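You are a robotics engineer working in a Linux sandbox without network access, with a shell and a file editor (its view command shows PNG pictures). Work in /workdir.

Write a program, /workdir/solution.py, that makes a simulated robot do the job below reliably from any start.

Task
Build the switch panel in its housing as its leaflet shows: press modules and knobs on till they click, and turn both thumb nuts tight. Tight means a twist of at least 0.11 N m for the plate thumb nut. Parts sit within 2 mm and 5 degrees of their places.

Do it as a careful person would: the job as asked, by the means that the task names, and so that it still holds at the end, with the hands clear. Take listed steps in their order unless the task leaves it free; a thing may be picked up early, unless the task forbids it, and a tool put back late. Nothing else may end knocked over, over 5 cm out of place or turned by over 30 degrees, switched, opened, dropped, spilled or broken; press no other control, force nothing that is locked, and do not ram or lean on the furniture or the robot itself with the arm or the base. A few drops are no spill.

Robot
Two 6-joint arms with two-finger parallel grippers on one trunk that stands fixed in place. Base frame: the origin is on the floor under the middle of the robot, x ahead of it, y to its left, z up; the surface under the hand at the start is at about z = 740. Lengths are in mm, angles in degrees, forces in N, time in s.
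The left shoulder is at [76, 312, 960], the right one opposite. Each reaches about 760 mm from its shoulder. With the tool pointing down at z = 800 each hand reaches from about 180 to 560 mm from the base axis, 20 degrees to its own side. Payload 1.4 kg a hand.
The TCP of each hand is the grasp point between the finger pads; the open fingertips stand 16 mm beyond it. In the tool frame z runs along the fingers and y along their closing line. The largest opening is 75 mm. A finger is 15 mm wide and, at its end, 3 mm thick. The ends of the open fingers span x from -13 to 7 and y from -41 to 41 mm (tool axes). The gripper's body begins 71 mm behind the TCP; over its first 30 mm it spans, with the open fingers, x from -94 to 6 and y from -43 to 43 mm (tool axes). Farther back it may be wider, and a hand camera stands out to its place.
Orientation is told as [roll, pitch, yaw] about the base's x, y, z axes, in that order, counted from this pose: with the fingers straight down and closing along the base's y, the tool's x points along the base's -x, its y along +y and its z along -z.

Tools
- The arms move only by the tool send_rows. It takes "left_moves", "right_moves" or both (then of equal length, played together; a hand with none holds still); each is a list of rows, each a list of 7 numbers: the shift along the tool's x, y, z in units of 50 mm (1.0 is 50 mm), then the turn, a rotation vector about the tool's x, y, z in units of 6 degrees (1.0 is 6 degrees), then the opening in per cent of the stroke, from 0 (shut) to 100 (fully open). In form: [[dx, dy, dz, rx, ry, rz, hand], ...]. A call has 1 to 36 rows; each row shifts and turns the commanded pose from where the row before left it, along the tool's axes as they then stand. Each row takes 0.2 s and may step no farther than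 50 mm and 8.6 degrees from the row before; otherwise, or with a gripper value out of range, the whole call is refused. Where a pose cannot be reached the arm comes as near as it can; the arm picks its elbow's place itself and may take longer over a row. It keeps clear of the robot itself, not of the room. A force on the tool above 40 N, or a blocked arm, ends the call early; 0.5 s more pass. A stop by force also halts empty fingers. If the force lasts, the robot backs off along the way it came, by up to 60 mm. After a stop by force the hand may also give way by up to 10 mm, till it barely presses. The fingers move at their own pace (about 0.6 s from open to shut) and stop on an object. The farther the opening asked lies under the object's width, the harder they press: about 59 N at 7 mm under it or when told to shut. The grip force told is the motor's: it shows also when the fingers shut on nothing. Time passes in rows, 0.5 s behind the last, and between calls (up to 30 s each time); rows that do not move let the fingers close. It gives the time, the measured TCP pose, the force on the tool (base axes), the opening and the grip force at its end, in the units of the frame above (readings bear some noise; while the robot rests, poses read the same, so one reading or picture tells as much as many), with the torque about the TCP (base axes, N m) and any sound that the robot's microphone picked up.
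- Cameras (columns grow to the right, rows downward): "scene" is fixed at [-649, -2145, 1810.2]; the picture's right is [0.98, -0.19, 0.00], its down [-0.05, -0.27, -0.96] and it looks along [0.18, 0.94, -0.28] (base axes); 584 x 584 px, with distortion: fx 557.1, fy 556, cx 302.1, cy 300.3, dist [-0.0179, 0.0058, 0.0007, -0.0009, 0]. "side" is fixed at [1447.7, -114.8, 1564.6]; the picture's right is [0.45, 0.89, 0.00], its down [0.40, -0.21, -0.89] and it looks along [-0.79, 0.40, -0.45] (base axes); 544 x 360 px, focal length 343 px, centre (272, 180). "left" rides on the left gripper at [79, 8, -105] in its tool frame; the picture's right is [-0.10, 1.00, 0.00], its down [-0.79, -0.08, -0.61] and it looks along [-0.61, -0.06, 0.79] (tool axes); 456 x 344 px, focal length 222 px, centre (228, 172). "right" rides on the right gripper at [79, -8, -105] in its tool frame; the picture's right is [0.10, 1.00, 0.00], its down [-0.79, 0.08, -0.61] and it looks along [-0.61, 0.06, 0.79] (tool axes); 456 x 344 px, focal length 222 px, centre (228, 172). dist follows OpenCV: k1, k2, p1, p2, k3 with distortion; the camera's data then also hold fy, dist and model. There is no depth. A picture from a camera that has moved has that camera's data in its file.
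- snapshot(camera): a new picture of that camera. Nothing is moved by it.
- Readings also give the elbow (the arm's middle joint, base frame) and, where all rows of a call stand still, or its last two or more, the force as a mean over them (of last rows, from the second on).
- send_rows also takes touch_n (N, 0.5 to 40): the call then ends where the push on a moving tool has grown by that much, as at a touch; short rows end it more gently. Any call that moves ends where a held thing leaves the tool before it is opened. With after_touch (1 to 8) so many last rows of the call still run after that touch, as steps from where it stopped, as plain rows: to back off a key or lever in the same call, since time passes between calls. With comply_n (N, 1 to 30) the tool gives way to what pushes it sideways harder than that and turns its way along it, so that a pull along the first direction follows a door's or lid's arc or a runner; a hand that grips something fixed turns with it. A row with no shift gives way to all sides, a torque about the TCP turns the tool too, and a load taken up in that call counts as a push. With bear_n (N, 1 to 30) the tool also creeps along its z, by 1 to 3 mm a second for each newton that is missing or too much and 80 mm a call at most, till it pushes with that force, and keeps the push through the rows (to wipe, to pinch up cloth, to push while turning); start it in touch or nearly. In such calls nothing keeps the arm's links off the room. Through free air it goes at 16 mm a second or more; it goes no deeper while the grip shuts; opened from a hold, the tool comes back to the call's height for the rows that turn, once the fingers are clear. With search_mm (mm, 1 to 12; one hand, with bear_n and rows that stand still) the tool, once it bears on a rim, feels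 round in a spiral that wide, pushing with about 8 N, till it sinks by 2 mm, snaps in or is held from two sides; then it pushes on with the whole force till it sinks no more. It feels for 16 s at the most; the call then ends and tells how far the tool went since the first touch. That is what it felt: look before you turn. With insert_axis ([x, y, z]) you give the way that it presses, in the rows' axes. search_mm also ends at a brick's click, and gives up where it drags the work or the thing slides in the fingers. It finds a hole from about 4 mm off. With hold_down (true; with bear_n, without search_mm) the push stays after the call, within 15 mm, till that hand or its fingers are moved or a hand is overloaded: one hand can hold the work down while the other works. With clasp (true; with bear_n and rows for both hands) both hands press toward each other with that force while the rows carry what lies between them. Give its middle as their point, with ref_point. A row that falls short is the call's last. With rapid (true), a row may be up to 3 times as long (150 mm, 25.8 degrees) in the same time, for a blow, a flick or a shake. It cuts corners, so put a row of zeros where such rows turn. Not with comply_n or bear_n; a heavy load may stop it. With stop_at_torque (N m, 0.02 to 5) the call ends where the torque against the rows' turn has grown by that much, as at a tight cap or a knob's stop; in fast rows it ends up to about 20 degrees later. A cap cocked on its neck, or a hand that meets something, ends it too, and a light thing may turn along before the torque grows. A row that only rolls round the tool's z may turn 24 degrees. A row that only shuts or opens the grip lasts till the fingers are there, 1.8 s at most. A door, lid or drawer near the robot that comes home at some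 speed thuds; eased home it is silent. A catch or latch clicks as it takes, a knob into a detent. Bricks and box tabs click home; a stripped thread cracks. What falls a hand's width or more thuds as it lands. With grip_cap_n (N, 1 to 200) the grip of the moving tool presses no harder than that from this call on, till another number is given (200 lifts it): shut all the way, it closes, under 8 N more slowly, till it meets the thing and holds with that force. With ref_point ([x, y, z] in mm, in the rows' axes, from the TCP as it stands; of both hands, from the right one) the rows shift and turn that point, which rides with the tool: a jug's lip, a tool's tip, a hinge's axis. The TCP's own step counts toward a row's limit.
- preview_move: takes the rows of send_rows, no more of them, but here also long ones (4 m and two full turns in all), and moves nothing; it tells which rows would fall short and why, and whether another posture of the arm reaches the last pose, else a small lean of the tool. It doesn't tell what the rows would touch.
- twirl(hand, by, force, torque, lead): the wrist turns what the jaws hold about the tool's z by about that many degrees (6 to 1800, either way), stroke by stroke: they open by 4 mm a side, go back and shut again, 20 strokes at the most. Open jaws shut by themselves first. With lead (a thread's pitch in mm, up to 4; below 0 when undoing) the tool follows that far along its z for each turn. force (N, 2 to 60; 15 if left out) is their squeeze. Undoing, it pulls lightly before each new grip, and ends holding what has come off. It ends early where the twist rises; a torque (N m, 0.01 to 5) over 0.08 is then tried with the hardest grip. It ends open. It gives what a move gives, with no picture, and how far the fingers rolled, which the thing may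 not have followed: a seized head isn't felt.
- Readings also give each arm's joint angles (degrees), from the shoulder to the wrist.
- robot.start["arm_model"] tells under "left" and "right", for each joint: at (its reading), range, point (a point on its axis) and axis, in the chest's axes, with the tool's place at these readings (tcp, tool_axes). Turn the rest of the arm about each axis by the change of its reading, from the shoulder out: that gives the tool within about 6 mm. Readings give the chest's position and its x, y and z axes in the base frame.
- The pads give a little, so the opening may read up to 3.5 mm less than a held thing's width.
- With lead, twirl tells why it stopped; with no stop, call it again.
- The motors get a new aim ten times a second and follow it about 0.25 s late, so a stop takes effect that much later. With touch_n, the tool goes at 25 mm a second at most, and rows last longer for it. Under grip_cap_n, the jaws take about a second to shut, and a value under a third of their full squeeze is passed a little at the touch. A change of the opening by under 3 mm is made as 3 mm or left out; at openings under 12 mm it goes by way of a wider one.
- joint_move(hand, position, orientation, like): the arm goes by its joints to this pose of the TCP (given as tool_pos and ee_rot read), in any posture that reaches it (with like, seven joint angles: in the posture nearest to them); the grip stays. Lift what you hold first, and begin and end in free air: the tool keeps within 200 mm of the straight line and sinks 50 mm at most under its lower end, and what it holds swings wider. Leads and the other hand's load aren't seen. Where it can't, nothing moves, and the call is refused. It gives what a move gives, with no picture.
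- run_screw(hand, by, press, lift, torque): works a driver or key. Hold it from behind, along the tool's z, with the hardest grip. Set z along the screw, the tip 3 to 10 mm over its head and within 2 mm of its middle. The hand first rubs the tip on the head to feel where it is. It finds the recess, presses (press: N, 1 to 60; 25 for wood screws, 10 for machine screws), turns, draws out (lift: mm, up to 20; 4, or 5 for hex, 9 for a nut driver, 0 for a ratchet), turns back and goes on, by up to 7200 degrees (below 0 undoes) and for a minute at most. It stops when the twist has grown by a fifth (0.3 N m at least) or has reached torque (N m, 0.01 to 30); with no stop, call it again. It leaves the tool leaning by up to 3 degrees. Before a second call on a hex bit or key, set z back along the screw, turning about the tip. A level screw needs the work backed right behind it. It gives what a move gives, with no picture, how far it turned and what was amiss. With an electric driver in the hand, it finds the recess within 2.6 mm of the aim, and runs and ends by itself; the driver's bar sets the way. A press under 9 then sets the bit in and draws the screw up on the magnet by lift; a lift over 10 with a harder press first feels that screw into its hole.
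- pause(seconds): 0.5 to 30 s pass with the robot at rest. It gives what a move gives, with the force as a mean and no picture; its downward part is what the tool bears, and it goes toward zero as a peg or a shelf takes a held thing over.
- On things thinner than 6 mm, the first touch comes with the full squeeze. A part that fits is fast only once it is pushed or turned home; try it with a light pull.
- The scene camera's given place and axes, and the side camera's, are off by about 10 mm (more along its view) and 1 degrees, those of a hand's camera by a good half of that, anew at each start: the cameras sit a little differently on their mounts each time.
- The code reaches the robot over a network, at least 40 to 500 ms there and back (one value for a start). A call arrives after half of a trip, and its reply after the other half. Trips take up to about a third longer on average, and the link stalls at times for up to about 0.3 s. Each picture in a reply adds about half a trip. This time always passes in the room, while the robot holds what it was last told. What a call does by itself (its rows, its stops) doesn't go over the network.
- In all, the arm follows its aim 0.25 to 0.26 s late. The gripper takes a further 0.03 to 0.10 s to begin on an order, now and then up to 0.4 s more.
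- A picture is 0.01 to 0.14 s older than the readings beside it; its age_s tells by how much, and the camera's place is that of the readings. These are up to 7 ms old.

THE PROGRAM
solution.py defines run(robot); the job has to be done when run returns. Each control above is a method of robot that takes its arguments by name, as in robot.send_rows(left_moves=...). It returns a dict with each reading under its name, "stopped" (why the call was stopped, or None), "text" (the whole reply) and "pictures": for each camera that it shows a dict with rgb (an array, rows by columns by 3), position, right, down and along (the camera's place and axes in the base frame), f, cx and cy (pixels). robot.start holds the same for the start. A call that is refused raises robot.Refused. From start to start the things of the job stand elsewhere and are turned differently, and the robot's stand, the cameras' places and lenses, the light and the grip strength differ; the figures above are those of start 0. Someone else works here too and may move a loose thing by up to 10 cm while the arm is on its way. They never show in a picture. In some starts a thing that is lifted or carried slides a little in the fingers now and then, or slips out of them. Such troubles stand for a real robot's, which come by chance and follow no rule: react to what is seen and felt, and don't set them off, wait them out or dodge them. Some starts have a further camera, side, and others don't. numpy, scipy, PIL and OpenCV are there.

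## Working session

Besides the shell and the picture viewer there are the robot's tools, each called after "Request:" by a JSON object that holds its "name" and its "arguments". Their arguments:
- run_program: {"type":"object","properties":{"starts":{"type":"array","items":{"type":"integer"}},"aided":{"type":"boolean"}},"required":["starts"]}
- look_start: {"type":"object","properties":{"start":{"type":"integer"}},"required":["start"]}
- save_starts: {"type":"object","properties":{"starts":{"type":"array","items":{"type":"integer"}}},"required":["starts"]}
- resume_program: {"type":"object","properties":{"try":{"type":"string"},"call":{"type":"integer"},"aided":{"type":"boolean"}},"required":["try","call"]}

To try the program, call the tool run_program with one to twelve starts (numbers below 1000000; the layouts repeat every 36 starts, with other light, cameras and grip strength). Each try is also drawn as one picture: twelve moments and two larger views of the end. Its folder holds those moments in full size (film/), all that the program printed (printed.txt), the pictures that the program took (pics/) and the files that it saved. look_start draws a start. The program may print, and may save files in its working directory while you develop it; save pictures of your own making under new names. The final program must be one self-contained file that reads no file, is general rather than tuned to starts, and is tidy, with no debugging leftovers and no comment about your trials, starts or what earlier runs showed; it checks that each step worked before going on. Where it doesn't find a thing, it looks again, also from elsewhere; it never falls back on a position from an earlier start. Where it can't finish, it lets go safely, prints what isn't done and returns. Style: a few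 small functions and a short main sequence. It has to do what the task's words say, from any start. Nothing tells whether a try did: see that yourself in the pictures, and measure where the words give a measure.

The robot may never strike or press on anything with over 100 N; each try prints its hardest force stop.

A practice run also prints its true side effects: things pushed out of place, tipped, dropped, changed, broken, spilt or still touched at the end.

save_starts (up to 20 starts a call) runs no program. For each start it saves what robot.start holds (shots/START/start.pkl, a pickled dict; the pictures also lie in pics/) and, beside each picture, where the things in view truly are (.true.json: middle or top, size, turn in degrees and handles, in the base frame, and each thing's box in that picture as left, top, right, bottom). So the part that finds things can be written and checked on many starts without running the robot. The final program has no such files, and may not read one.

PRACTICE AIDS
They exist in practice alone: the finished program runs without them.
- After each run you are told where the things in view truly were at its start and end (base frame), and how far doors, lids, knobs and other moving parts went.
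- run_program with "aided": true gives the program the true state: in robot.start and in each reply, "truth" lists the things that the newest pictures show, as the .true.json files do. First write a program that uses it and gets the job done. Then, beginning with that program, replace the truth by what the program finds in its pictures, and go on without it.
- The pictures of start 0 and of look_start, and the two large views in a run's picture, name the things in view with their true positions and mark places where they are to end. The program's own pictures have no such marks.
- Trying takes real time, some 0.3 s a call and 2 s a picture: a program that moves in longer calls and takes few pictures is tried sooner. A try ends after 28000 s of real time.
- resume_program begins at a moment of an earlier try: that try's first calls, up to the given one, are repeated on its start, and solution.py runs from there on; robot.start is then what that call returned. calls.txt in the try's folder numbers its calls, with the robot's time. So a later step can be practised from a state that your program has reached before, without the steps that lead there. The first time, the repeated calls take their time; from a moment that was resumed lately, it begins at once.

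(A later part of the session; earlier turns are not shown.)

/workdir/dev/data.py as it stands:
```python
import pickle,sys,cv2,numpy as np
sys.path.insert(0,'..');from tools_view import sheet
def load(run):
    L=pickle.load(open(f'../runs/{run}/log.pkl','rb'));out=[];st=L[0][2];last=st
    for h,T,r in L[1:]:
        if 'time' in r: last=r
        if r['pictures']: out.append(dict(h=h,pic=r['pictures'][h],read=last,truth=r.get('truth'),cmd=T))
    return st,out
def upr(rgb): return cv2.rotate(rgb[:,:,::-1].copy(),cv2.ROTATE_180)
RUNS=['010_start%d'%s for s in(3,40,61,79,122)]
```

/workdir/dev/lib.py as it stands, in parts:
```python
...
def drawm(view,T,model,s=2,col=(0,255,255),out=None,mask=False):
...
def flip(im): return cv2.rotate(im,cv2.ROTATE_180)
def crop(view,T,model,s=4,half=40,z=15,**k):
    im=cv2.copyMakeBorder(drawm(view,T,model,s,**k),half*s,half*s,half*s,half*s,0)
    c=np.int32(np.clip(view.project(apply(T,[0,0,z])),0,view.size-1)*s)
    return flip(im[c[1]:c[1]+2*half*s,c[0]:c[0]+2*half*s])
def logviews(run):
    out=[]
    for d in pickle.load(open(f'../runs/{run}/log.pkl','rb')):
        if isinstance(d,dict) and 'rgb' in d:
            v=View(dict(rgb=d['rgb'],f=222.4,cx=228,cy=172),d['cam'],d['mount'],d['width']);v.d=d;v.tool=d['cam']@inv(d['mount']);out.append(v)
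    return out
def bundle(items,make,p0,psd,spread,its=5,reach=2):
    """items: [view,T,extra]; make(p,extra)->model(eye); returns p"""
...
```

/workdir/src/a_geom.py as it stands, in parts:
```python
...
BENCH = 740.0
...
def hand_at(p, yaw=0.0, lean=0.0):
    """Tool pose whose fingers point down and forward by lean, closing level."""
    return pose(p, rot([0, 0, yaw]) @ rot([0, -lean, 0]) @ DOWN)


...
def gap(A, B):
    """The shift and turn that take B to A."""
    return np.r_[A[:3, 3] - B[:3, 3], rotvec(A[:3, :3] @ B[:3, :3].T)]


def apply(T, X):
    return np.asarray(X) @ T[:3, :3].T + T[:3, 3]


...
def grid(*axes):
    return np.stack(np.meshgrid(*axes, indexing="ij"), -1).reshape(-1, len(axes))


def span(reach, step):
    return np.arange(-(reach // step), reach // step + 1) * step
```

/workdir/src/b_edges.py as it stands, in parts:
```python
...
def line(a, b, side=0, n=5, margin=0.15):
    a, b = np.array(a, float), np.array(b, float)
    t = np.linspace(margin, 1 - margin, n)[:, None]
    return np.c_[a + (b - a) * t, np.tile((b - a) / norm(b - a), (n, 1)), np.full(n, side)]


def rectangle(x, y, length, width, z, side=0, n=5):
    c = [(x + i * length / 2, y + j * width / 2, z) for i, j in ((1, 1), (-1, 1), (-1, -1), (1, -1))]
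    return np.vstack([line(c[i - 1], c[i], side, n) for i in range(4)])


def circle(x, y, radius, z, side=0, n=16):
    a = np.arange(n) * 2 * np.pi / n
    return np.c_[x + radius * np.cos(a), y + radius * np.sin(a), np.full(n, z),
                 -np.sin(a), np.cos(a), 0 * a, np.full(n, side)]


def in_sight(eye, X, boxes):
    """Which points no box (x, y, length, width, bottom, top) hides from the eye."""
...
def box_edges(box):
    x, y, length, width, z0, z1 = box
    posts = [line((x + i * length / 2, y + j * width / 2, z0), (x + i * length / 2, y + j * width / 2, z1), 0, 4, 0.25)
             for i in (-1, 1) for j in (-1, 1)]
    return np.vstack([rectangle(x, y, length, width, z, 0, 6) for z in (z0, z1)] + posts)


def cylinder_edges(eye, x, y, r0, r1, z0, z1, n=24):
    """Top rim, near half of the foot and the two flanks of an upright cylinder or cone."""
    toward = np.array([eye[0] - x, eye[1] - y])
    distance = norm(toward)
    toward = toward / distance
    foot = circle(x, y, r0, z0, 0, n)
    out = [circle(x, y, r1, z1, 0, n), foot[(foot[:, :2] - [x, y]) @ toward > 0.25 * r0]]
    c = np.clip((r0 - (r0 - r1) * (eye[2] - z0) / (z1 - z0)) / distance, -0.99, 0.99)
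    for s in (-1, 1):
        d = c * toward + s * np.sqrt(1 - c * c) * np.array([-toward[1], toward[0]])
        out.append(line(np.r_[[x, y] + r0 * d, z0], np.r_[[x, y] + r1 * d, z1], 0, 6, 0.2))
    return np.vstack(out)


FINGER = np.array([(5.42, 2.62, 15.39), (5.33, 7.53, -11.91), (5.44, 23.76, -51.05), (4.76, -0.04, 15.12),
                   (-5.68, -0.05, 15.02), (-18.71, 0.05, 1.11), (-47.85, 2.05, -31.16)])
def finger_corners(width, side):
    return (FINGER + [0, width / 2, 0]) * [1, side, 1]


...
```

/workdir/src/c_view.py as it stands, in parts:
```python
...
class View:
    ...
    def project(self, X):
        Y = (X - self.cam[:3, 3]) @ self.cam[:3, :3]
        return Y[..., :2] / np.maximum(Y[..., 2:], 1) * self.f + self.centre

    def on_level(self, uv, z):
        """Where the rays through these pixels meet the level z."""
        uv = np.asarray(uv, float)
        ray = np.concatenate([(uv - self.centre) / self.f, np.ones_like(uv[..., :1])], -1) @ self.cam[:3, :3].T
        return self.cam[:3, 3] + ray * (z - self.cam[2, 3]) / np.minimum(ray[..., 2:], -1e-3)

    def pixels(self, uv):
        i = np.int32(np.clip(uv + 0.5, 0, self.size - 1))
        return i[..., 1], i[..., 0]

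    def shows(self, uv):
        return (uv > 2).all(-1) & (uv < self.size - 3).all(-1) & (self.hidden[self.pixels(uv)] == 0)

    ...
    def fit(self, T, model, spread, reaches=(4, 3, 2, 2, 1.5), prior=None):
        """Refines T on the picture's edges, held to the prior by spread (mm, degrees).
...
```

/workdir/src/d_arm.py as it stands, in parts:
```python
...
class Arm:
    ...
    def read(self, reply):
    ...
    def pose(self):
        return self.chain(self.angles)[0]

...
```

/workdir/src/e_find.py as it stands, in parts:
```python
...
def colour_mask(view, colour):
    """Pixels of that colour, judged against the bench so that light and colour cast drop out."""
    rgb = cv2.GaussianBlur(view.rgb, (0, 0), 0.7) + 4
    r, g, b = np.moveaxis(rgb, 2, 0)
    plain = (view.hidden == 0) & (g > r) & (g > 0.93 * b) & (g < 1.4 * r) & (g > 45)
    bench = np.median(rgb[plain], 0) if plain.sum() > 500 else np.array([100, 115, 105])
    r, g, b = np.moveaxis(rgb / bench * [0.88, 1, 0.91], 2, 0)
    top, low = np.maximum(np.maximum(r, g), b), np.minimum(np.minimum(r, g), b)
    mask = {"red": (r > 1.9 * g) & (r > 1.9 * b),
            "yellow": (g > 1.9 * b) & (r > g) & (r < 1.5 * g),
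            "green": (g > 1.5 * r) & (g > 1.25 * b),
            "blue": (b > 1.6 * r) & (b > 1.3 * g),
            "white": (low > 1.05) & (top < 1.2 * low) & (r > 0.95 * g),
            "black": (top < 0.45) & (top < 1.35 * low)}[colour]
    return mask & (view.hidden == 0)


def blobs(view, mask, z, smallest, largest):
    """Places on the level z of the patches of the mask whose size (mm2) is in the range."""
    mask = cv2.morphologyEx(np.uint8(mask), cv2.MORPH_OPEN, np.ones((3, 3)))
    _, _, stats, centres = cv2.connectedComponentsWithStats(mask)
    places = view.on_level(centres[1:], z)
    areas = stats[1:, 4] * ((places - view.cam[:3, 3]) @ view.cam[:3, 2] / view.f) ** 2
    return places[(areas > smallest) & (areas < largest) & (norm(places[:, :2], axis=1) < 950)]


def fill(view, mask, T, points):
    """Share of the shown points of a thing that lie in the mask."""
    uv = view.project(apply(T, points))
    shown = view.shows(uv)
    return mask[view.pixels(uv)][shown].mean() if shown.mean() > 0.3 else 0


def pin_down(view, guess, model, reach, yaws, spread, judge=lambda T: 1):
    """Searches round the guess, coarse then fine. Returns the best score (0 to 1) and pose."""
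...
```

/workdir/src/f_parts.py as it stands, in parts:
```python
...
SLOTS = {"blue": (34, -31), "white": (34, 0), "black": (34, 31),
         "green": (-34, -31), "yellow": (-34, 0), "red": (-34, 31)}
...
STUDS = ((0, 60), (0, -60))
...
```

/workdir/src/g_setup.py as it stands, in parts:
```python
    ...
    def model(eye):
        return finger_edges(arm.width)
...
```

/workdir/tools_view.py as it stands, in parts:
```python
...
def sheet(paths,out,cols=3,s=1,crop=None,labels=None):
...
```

View /workdir/v/a.png

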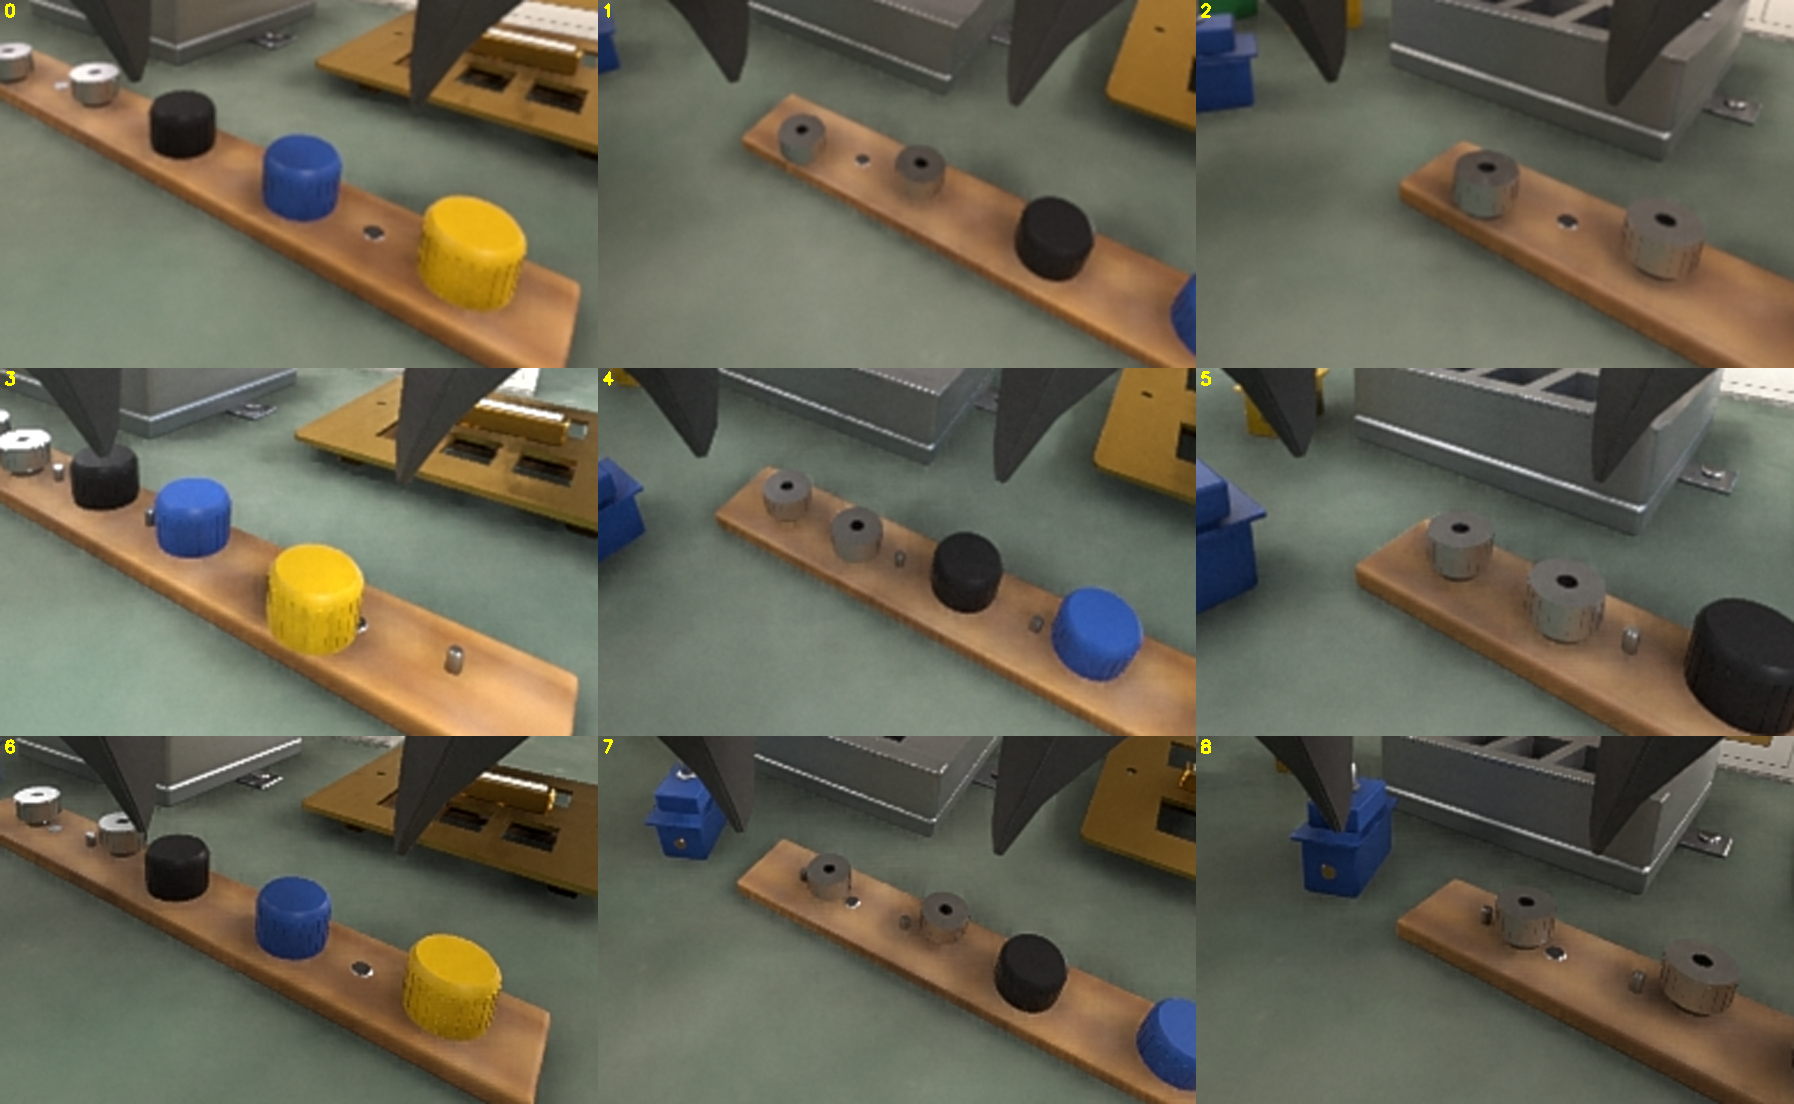

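```bash
cd /workdir && python3 - <<'E'
p='/workdir/src/b_edges.py';s=open(p).read()
i=s.index('def cylinder_edges');j=s.index('FINGER =')
s=s[:i]+'''def drum_edges(eye, radius, z0, z1, fillet=0.0, n=32):
    """Outline of an upright drum on the z axis: far top rim, near foot and the two flanks."""
    top, foot = circle(0, 0, radius - fillet, z1 - fillet, 0, n), circle(0, 0, radius, z0, 0, n)
    out = foot[:, :3] * [1, 1, 0] / radius
    facing = out @ eye - radius
    up = np.arctan2(-facing, eye[2] - z1)[:, None]
    top[:, :3] += fillet * (out * np.cos(up) + np.sin(up) * [0, 0, 1])
    edges = [top[facing < -0.1 * norm(eye[:2])], foot[facing > 0.15 * norm(eye[:2])]]
    for s in (-1, 1):
        a = np.arctan2(eye[1], eye[0]) + s * np.arccos(min(radius / norm(eye[:2]), 1))
        x, y = radius * np.cos(a), radius * np.sin(a)
        edges.append(line((x, y, z0), (x, y, z1 - fillet), 0, 8, 0.1))
    return np.vstack(edges)


'''+s[j:]
open(p,'w').write(s)
E
cd dev && cat > k1.py <<'E'
from lib import *
TR={'016_start0':dict(H=(560,30),nut=[(415,-9),(425,-58)],knob=[(425,-110),(425,-162),(425,-214)]),
'016_start40':dict(H=(560,80),nut=[(425,44),(422,9)],knob=[(429,-33),(428,-77),(418,-129)]),
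'016_start61':dict(H=(610,80),nut=[(475,30),(481,-22)],knob=[(475,-60),(475,-112),(475,-164)])}
def knob(p,eye): return drum_edges(eye,p[0],0,p[1],p[2])
def nut(p,eye): return np.vstack([drum_edges(eye,p[0],p[2],p[1],p[3]),circle(0,0,p[4],p[1],1,10)])
if __name__=='__main__':
  ims=[]
  for kind,f,p0,psd in (('knob',knob,[12,17,2],[.02,2,2]),('nut',nut,[9.5,14,5,.3,2.5],[.02,.02,2,1,1])):
    items=[]
    for run,t in TR.items():
        for v in logviews(run):
            if v.d['tag']!='strip': continue
            for xy in t[kind]:
                T=v.d['housing']@pose((xy[0]-t['H'][0],xy[1]-t['H'][1],-35));T=pose(T[:3,3])
                uv=v.project(apply(T,grid([-14,14],[-14,14],[0,17])))
                if not v.shows(uv).all() or norm(T[:3,3]-v.cam[:3,3])>175: continue
                s,T2=pin_down(v,T,lambda e:f(p0,e),(8,8,3),(0,),(8,8,3,.3,.3,.1))
                if s>.5: items.append([v,T2,T])
    print(kind,len(items))
    p=bundle(items,lambda p,x,eye:(f(p,eye),True),p0,psd,(8,8,8,.3,.3,.1))
    G=np.array([gap(T,T0)[:3] for v,T,T0 in items]);print(G.mean(0),G.std(0));print(np.array([v.fit(T,lambda e:f(p,e),(8,8,3,.3,.3,.1),(2,1.5))[1] for v,T,_ in items]))
    ims+=[crop(v,T,lambda e:f(p,e),5,30,8) for v,T,_ in items[::len(items)//6][:6]]
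  sheet(ims,'../v/a.png',6)
E
python3 k1.py
```

```text
knob 16
res 0.12609411960041333 0.2789357385377945 
p [12.   17.79  5.65] 
sd [0.02 0.14 0.25]
[-1.51  0.51  3.03] [0.67 1.57 1.  ]
[0.82 1.   0.96 1.   0.98 1.   0.93 0.87 1.   0.8  0.98 0.98 1.   0.84 1.   0.98]
nut 7
res 0.11822532908830838 0.2517043115828703 
p [ 9.5  14.    4.61  0.57  2.61] 
sd [0.02 0.02 0.08 0.13 0.04]
[-2.26  0.46  3.76] [0.31 0.88 0.69]
[0.98 0.95 0.8  0.95 0.89 0.86 0.93]
```

View /workdir/v/a.png

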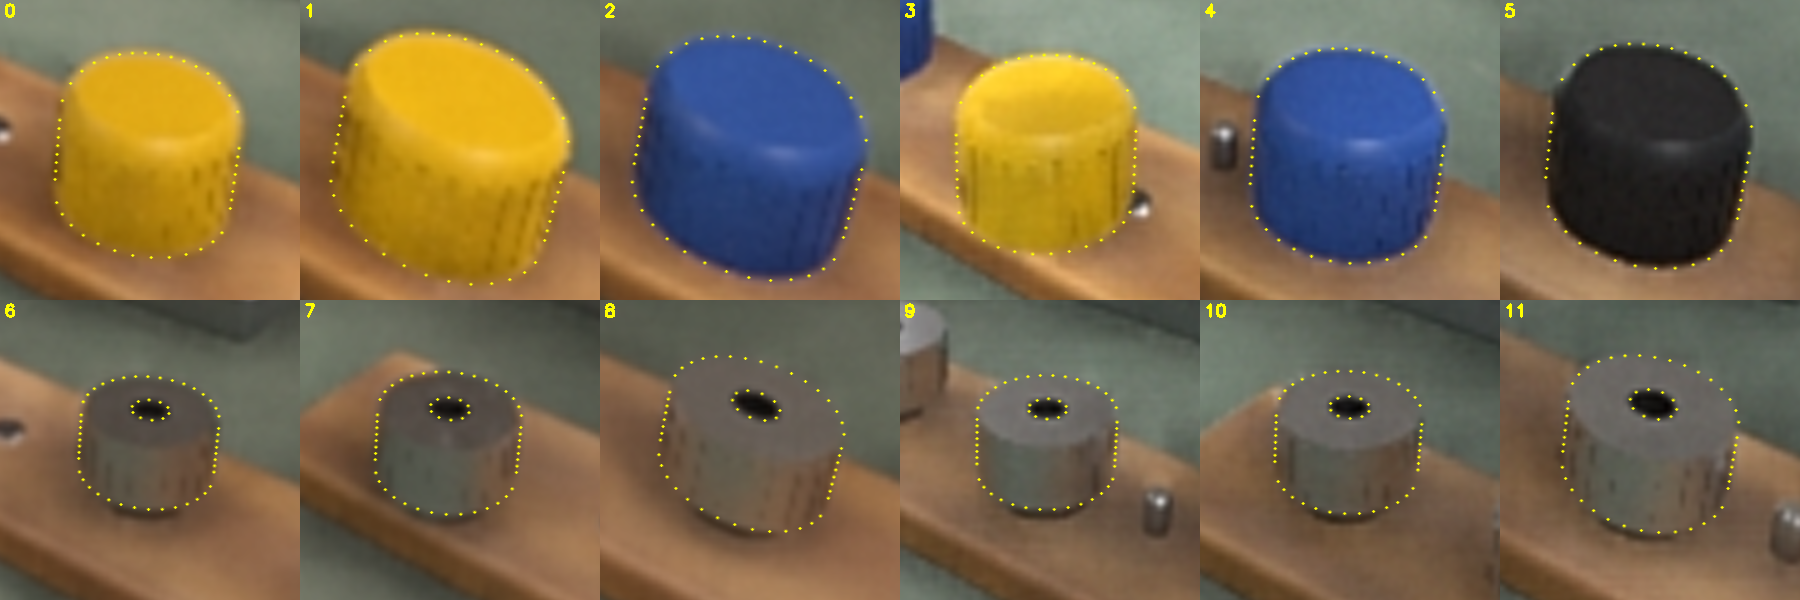

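```bash
cd /workdir/dev && cat > k2.py <<'E'
from lib import *
from k1 import TR
def plate(p,eye):
    a,b,t,wl,ww,r,bl,bw,bh=p
    E=[rectangle(0,0,a,b,t,0,12),rectangle(0,0,a,b,0,0,12)]+[rectangle(x,y,wl,ww,t,0,4) for x,y in SLOTS.values()]+[circle(x,y,r,t,1,8) for x,y in STUDS]+[box_edges((0,0,bw,bl,t,bh))]
    E=np.vstack(E);return E,in_sight(eye,E[:,:3],[(0,0,a,b,0,t),(0,0,bw,bl,t,bh)])
def pm(p): 
    def m(eye): E,vis=plate(p,eye);return E[vis]
    return m
p0=[150,150,3,33,22,2.9,70,12,16];items=[]
for run,t in TR.items():
    for v in logviews(run):
        if v.d['tag']!='plate': continue
        T=v.d['housing']@pose((30,-215,-31));s,T2=pin_down(v,T,pm(p0),(8,8,4),(0,),(8,8,5,1,1,2));items.append([v,T2,T]);print(round(s,2),end=' ')
p=bundle(items,plate if 0 else (lambda p,x,eye:plate(p,eye)),p0,[2,2,1,2,2,1,2,2,2],(8,8,8,1,1,1))
print(np.array([gap(T,T0) for v,T,T0 in items])[[0,2,5,7,10,12]])
sheet([cv2.resize(flip(drawm(items[k][0],items[k][1],pm(p),3))[330:1032,150:1368],None,fx=.75,fy=.75,interpolation=cv2.INTER_AREA) for k in (0,2,7,13)],'../v/a.png',2)
E
python3 k2.py
```

```text
0.85 0.86 0.84 0.84 0.88 0.93 0.86 0.8 0.86 0.9 0.9 0.9 0.85 0.88 0.88 res 0.10559622209453778 0.1309984254009964 
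p [150.07 150.01   3.03  33.49  22.41   2.82  68.93   8.57  16.06] 
sd [0.08 0.07 0.04 0.05 0.03 0.03 0.06 0.11 0.06]
[[ 1.15 -2.89 -0.1  -0.34  0.03  0.03]
 [ 1.32 -2.62 -0.46 -0.41 -0.11 -0.16]
 [-1.63 -2.34  0.34 -0.22 -0.02  0.12]
 [-1.4  -3.53  0.37 -0.37 -0.04 -0.09]
 [ 0.21 -1.57 -0.33 -0.19 -0.03  0.11]
 [-0.12 -1.29 -0.65 -0.27 -0.09 -0.07]]
```

View /workdir/v/a.png

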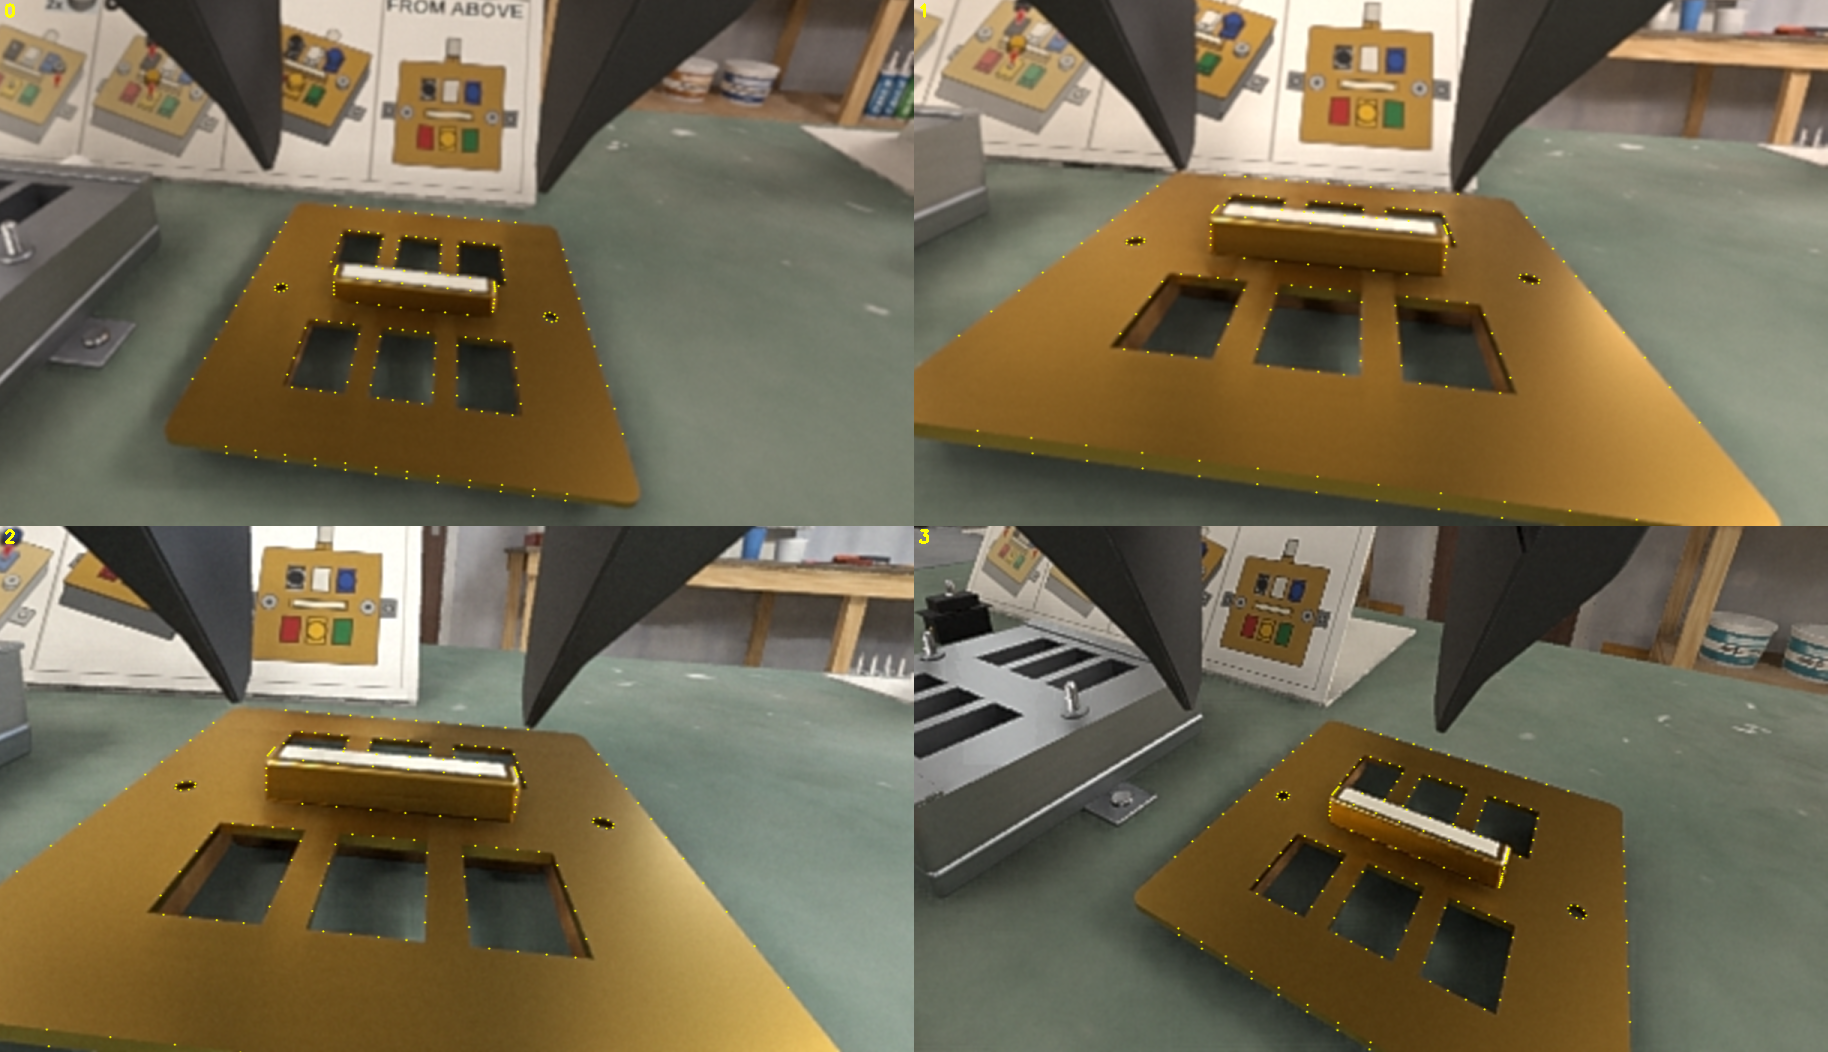

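```bash
cd /workdir && cat > src/f_parts.py <<'E'
# ---------------------------------------------------------------- the parts
# The housing's origin is the middle of its top face; each part's is the middle of its underside.

HOUSING_TOP = BENCH + 43
SLOTS = {"blue": (34, -31), "white": (34, 0), "black": (34, 31),
         "green": (-34, -31), "yellow": (-34, 0), "red": (-34, 31)}
DIMMERS = ("yellow", "blue", "black")
STUDS = ((0, 60), (0, -60))


class Part:
    """A loose part; called with the eye's place, it gives its edge model.

    seat: where it belongs in the housing; rim: how far over that it first meets its counterpart;
    size: its width between the fingers; tips: where on it they end (x, z); solids: boxes that
    stand for it; place: where it was last seen, from the housing.
    """

    place, fitted, is_round = None, False, False

    def __call__(self, eye):
        edges = self.edges(eye)
        return edges if self.is_round else edges[in_sight(eye, edges[:, :3], self.solids)]

    def grasp(self, lean):
        """The tool's pose on the part."""
        tips = finger_corners(0, 1)[0] * [1, 0, 1]
        return hand_at(np.r_[self.tips[0], 0, self.tips[1]] - apply(hand_at((0, 0, 0), 0, lean), tips), 0, lean)


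class Module(Part):
    size, rim, tips = 20.1, 24.8, (-1, 27.4)
    BOXES = [(0, 0, 41.2, 22.7, 0, 24.8), (0, 0, 48, 27, 24.8, 25.8), (0, 0, 31.5, 21.2, 25.8, 36)]
    EDGES = np.vstack([box_edges(box) for box in BOXES])

    def __init__(self, colour):
        self.name, self.colour, self.seat = f"{colour} module", colour, (*SLOTS[colour], -24.8)
        self.solids = self.BOXES + [(0, 0, 8, 8, 36, 49) if colour in DIMMERS else (0, 0, 24, 14, 36, 40.5)]

    def edges(self, eye):
        return self.EDGES

    def spot(self, view, near=None):
        mask, core = colour_mask(view, self.colour), grid(span(18, 6), span(9, 6), np.arange(4, 25, 5))
        return [pin_down(view, pose([*p[:2], BENCH]), self, (22, 14, 5), span(90, 10),
                         (30, 30, 3, 0.5, 0.5, 15), lambda T: fill(view, mask, T, core))
                for p in blobs(view, mask, BENCH + 20, 250, 4500, near)]


class Plate(Part):
    name, seat, size, rim, tips = "cover plate", (0, 0, 2), 69, 13, (-2, 5.5)
    EDGES = np.vstack([rectangle(0, 0, 150, 150, z, 0, 10) for z in (0, 3)]
                      + [rectangle(x, y, 33.5, 22.4, 3, 0, 4) for x, y in SLOTS.values()]
                      + [circle(x, y, 2.8, 3, 0, 8) for x, y in STUDS])
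    solids = ([(x, 0, a, 150, 0, 3) for x, a in ((-62.9, 24.2), (0, 34.5), (62.9, 24.2))] + [(0, 0, 12, 70, 3, 16)]
              + [(0, y, 150, b, 0, 3) for y, b in ((-58.6, 32.8), (-15.5, 8.6), (15.5, 8.6), (58.6, 32.8))])

    def edges(self, eye):
        return self.EDGES

    def spot(self, view, near=None):
        mask, face = colour_mask(view, "brass"), grid([-60, -10, 60], span(60, 30), [3])
        return [pin_down(view, pose([*p[:2], BENCH + 12]), self, (50, 40, 4), span(40, 5),
                         (60, 60, 5, 1, 1, 10), lambda T: fill(view, mask, T, face))
                for p in blobs(view, mask, BENCH + 15, 2500, 40000, near)]


class Knob(Part):
    size, rim, tips, is_round = 23.2, 11, (-1.5, 7.5), True
    solids = [(0, 0, 24, 24, 0, 17)]

    def __init__(self, colour):
        self.name, self.colour, self.seat = f"{colour} knob", colour, (*SLOTS[colour], 13.2)

    def edges(self, eye):
        return drum_edges(eye, 12.2, 0, 17.5, 4.5)

    def spot(self, view, near=None):
        mask, core = colour_mask(view, self.colour), grid(span(7, 7), span(7, 7), [2, 8, 14])
        return [pin_down(view, pose([*p[:2], BENCH + 8]), self, (14, 10, 9), (0,),
                         (20, 20, 4, 0.3, 0.3, 0.1), lambda T: fill(view, mask, T, core))
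                for p in blobs(view, mask, BENCH + 17, 250, 1100, near)]


class Nut(Part):
    name, size, rim, tips, is_round = "thumb nut", 18.2, 10, (-1.5, 6.5), True
    solids = [(0, 0, 19, 19, 4.7, 14), (0, 0, 11, 11, 0, 4.7)]

    def __init__(self, stud):
        self.seat = (*stud, 5)

    def edges(self, eye):
        return np.vstack([drum_edges(eye, 9.6, 4.7, 14, 0.5), circle(0, 0, 2.6, 14, 1, 10)])

    def spot(self, view, near=None):
        mask, face = colour_mask(view, "steel"), circle(0, 0, 6.2, 14, n=12)[:, :3]
        found = [pose(p - [0, 0, 14]) for p in dark_spots(view, BENCH + 22, 2.6, near)]
        return [pin_down(view, T, self, (10, 6, 9), (0,), (20, 20, 4, 0.3, 0.3, 0.1),
                         lambda T: fill(view, mask, T, face))
                for T in found if fill(view, mask, T, face) > 0.8]


class Panel:
    """The housing with what has been fitted so far, as an edge model."""

    OUTLINE = np.vstack([line((-60, s * 73, 0), (60, s * 73, 0), 0, 14, 0) for s in (1, -1)]
                        + [circle(x, y, 6, 1.7, 0, 10) for x, y in STUDS])

    def __init__(self):
        self.modules, self.plate = [Module(colour) for colour in SLOTS], Plate()
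        self.nuts, self.knobs = [Nut(stud) for stud in STUDS], [Knob(colour) for colour in DIMMERS]
        self.parts = self.modules + [self.plate] + self.nuts + self.knobs

    def __call__(self, eye):
        fitted = [part for part in self.parts if part.fitted]
        edges = [rectangle(*part.seat[:2], 42.6, 23.6, 0, 1) for part in self.modules if not part.fitted]
        edges += [part.edges(eye - part.seat) + np.r_[part.seat, 0, 0, 0, 0] for part in fitted if not part.is_round]
        edges = np.vstack(edges + [self.OUTLINE])
        solids = [(0, 0, 146, 146, -43, 0)] + [(x, y, 5, 5, 0, 15) for x, y in STUDS]
        solids += [box + np.r_[part.seat[:2], 0, 0, part.seat[2], part.seat[2]] for part in fitted for box in part.solids]
        return edges[in_sight(eye, edges[:, :3], solids)]


E
python3 - <<'E'
p='/workdir/src/e_find.py';s=open(p).read()
s=s.replace('''            "white": (low''','''            "brass": (g > 1.3 * b) & (r > 1.05 * g),
            "steel": (top < 1.25 * low) & (r > 0.96 * g) & (top > 0.45),
            "white": (low''')
i=s.index('def blobs');j=s.index('def fill')
s=s[:i]+'''def within(places, near):
    return (norm(places[:, :2], axis=1) < 950) & (True if near is None else norm(places[:, :2] - near[:2], axis=1) < 130)


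def blobs(view, mask, z, smallest, largest, near):
    """Places on the level z of the patches of the mask whose size (mm2) is in the range."""
    mask = cv2.morphologyEx(np.uint8(mask), cv2.MORPH_OPEN, np.ones((3, 3)))
    _, _, stats, centres = cv2.connectedComponentsWithStats(mask)
    places = view.on_level(centres[1:], z)
    areas = stats[1:, 4] * ((places - view.cam[:3, 3]) @ view.cam[:3, 2] / view.f) ** 2
    return places[(areas > smallest) & (areas < largest) & within(places, near)]


def dark_spots(view, z, radius, near):
    """Places on the level z that look like a dark hole of this radius, darker than all round it."""
    grey = cv2.GaussianBlur(view.log.mean(2), (0, 0), 0.8)
    rows, columns = np.nonzero((grey == cv2.erode(grey, np.ones((5, 5)))) & (view.hidden == 0))
    places = view.on_level(np.c_[columns, rows], z)
    ring = grey[view.pixels(view.project(places[:, None] + circle(0, 0, 2.3 * radius, 0, n=12)[:, :3]))]
    depth = np.percentile(ring, 15, axis=1) - grey[rows, columns]
    return places[(depth > 15) & within(places, near) & (norm(places - view.cam[:3, 3], axis=1) < 350)]


'''+s[j:]
open(p,'w').write(s)
E
cd dev && cat > k3.py <<'E'
from lib import *
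from k1 import TR
panel=Panel()
for run,t in TR.items():
    V=[v for v in logviews(run) if v.d['tag']=='survey']
    for part in [panel.plate,panel.nuts[0]]+panel.knobs:
        tr={'plate':[np.add(t['H'],(30,-215))],'nut':t['nut'],'knob':t['knob']}[part.name.split()[1]]
        if 'knob' in part.name: tr=[tr[['black','blue','yellow'].index(part.colour)]]
        out=[];t0=time.time()
        for v in V:
            o=''
            for s,T in part.spot(v):
                if s<.3: continue
                p=(inv(v.d['housing'])@T)[:3,3];d=min((p[:2]+t['H']-x for x in tr),key=norm)
                o+='%.2f(%d,%d,%d) '%(s,*d.round(),round(p[2]+783)) if norm(d)<15 else '!%.2f@%d,%d '%(s,*T[:2,3])
            out.append(o)
        print(run[-2:],part.name[:8],'|'.join(out),'%.1fs'%(time.time()-t0))
E
python3 k3.py
```

```text
t0 cover pl 0.94(-1,0,750) |0.93(0,1,752) ||0.95(0,1,752) !0.32@944,-90 |!0.45@597,-166  7.3s
t0 thumb nu 1.00(-4,-2,750) 1.00(-4,-2,750) |1.00(-1,0,750) 0.96(-1,0,749) |1.00(-4,0,750) 0.98(-4,1,750) |0.81(-2,-1,751) 0.93(-2,-1,752) | 0.5s
t0 yellow k 0.95(-1,-1,747) ||0.94(-3,2,750) |!0.35@607,-452 !0.33@666,-483 !0.74@881,-71 !0.36@882,-33 |0.83(0,-1,747)  0.7s
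t0 blue kno 1.00(0,-2,745) |1.00(0,1,749) |1.00(0,0,746) ||1.00(0,-1,747)  0.3s
t0 black kn 0.93(0,-1,745) |0.93(1,1,746) !0.34@575,-194 !0.37@575,-163 !0.38@569,8 !0.49@564,47 !0.54@574,71 !0.38@644,34 !0.45@646,70 |!0.34@562,-9 |1.00(-1,0,749) !0.41@578,-226 !0.44@574,-162 !0.56@651,20 !0.50@645,47 |0.89(0,-1,747) !0.42@651,17 !0.50@649,47  1.2s
40 cover pl 0.91(-4,1,751) |0.89(-1,3,753) |0.93(-3,3,749) |0.95(-3,0,754) |0.88(-4,1,752)  8.9s
40 thumb nu 0.96(-5,0,751) 0.89(-5,-1,752) |0.93(-2,1,751) 0.80(-2,2,751) |1.00(-5,2,750) 0.85(-4,3,748) || 0.3s
40 yellow k 0.80(-2,1,745) |0.97(0,3,747) !0.48@845,74 |0.92(-3,3,748) !0.36@812,1 |!0.32@580,-396 !0.35@655,-432 !0.33@938,-74 |0.96(-1,4,745) !0.30@643,-427  0.9s
40 blue kno 1.00(-3,1,748) |0.98(-1,3,747) |1.00(-2,2,746) ||1.00(-3,2,748)  0.2s
40 black kn 0.96(-3,2,748) !0.45@554,-172 !0.37@556,133 |0.96(-1,4,748) !0.59@557,-169 !0.54@620,-169 !0.54@548,72 !0.44@617,72 !0.50@618,111 !0.43@624,135 |0.93(-3,3,746) !0.46@474,157 !0.48@549,118 !0.45@625,188 |!0.43@558,-171 !0.36@557,-107 !0.37@552,81 !0.42@626,87 !0.48@626,120 !0.31@622,154 | 1.0s
61 cover pl 0.86(-3,2,751) |0.91(0,2,752) |!0.31@516,-462 0.87(-2,3,749) |0.90(-1,2,752) |0.85(-3,1,751)  8.5s
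61 thumb nu 0.91(-5,0,750) |0.91(1,1,748) |0.96(-6,2,751) |0.84(-3,-1,750) | 0.2s
61 yellow k 0.87(-2,1,747) !0.39@634,-408 |0.84(1,1,748) !0.34@810,42 !0.38@884,216 ||0.91(1,1,746) !0.36@649,-393 !0.38@908,245 |0.91(-1,1,746) !0.47@634,-413 !0.30@702,-413  0.5s
61 blue kno 1.00(-2,1,746) |1.00(1,2,747) |1.00(-1,2,745) |1.00(0,1,747) |1.00(-2,1,747)  0.3s
61 black kn !0.39@513,100 |0.89(1,3,746) !0.56@611,-154 !0.58@607,-123 !0.56@596,89 !0.54@670,84 !0.52@674,119 !0.43@673,152 |0.93(-1,2,745) !0.59@599,138 |1.00(-1,1,748) !0.38@606,129 !0.30@608,156 !0.30@682,100 !0.48@680,131 | 0.9s
```

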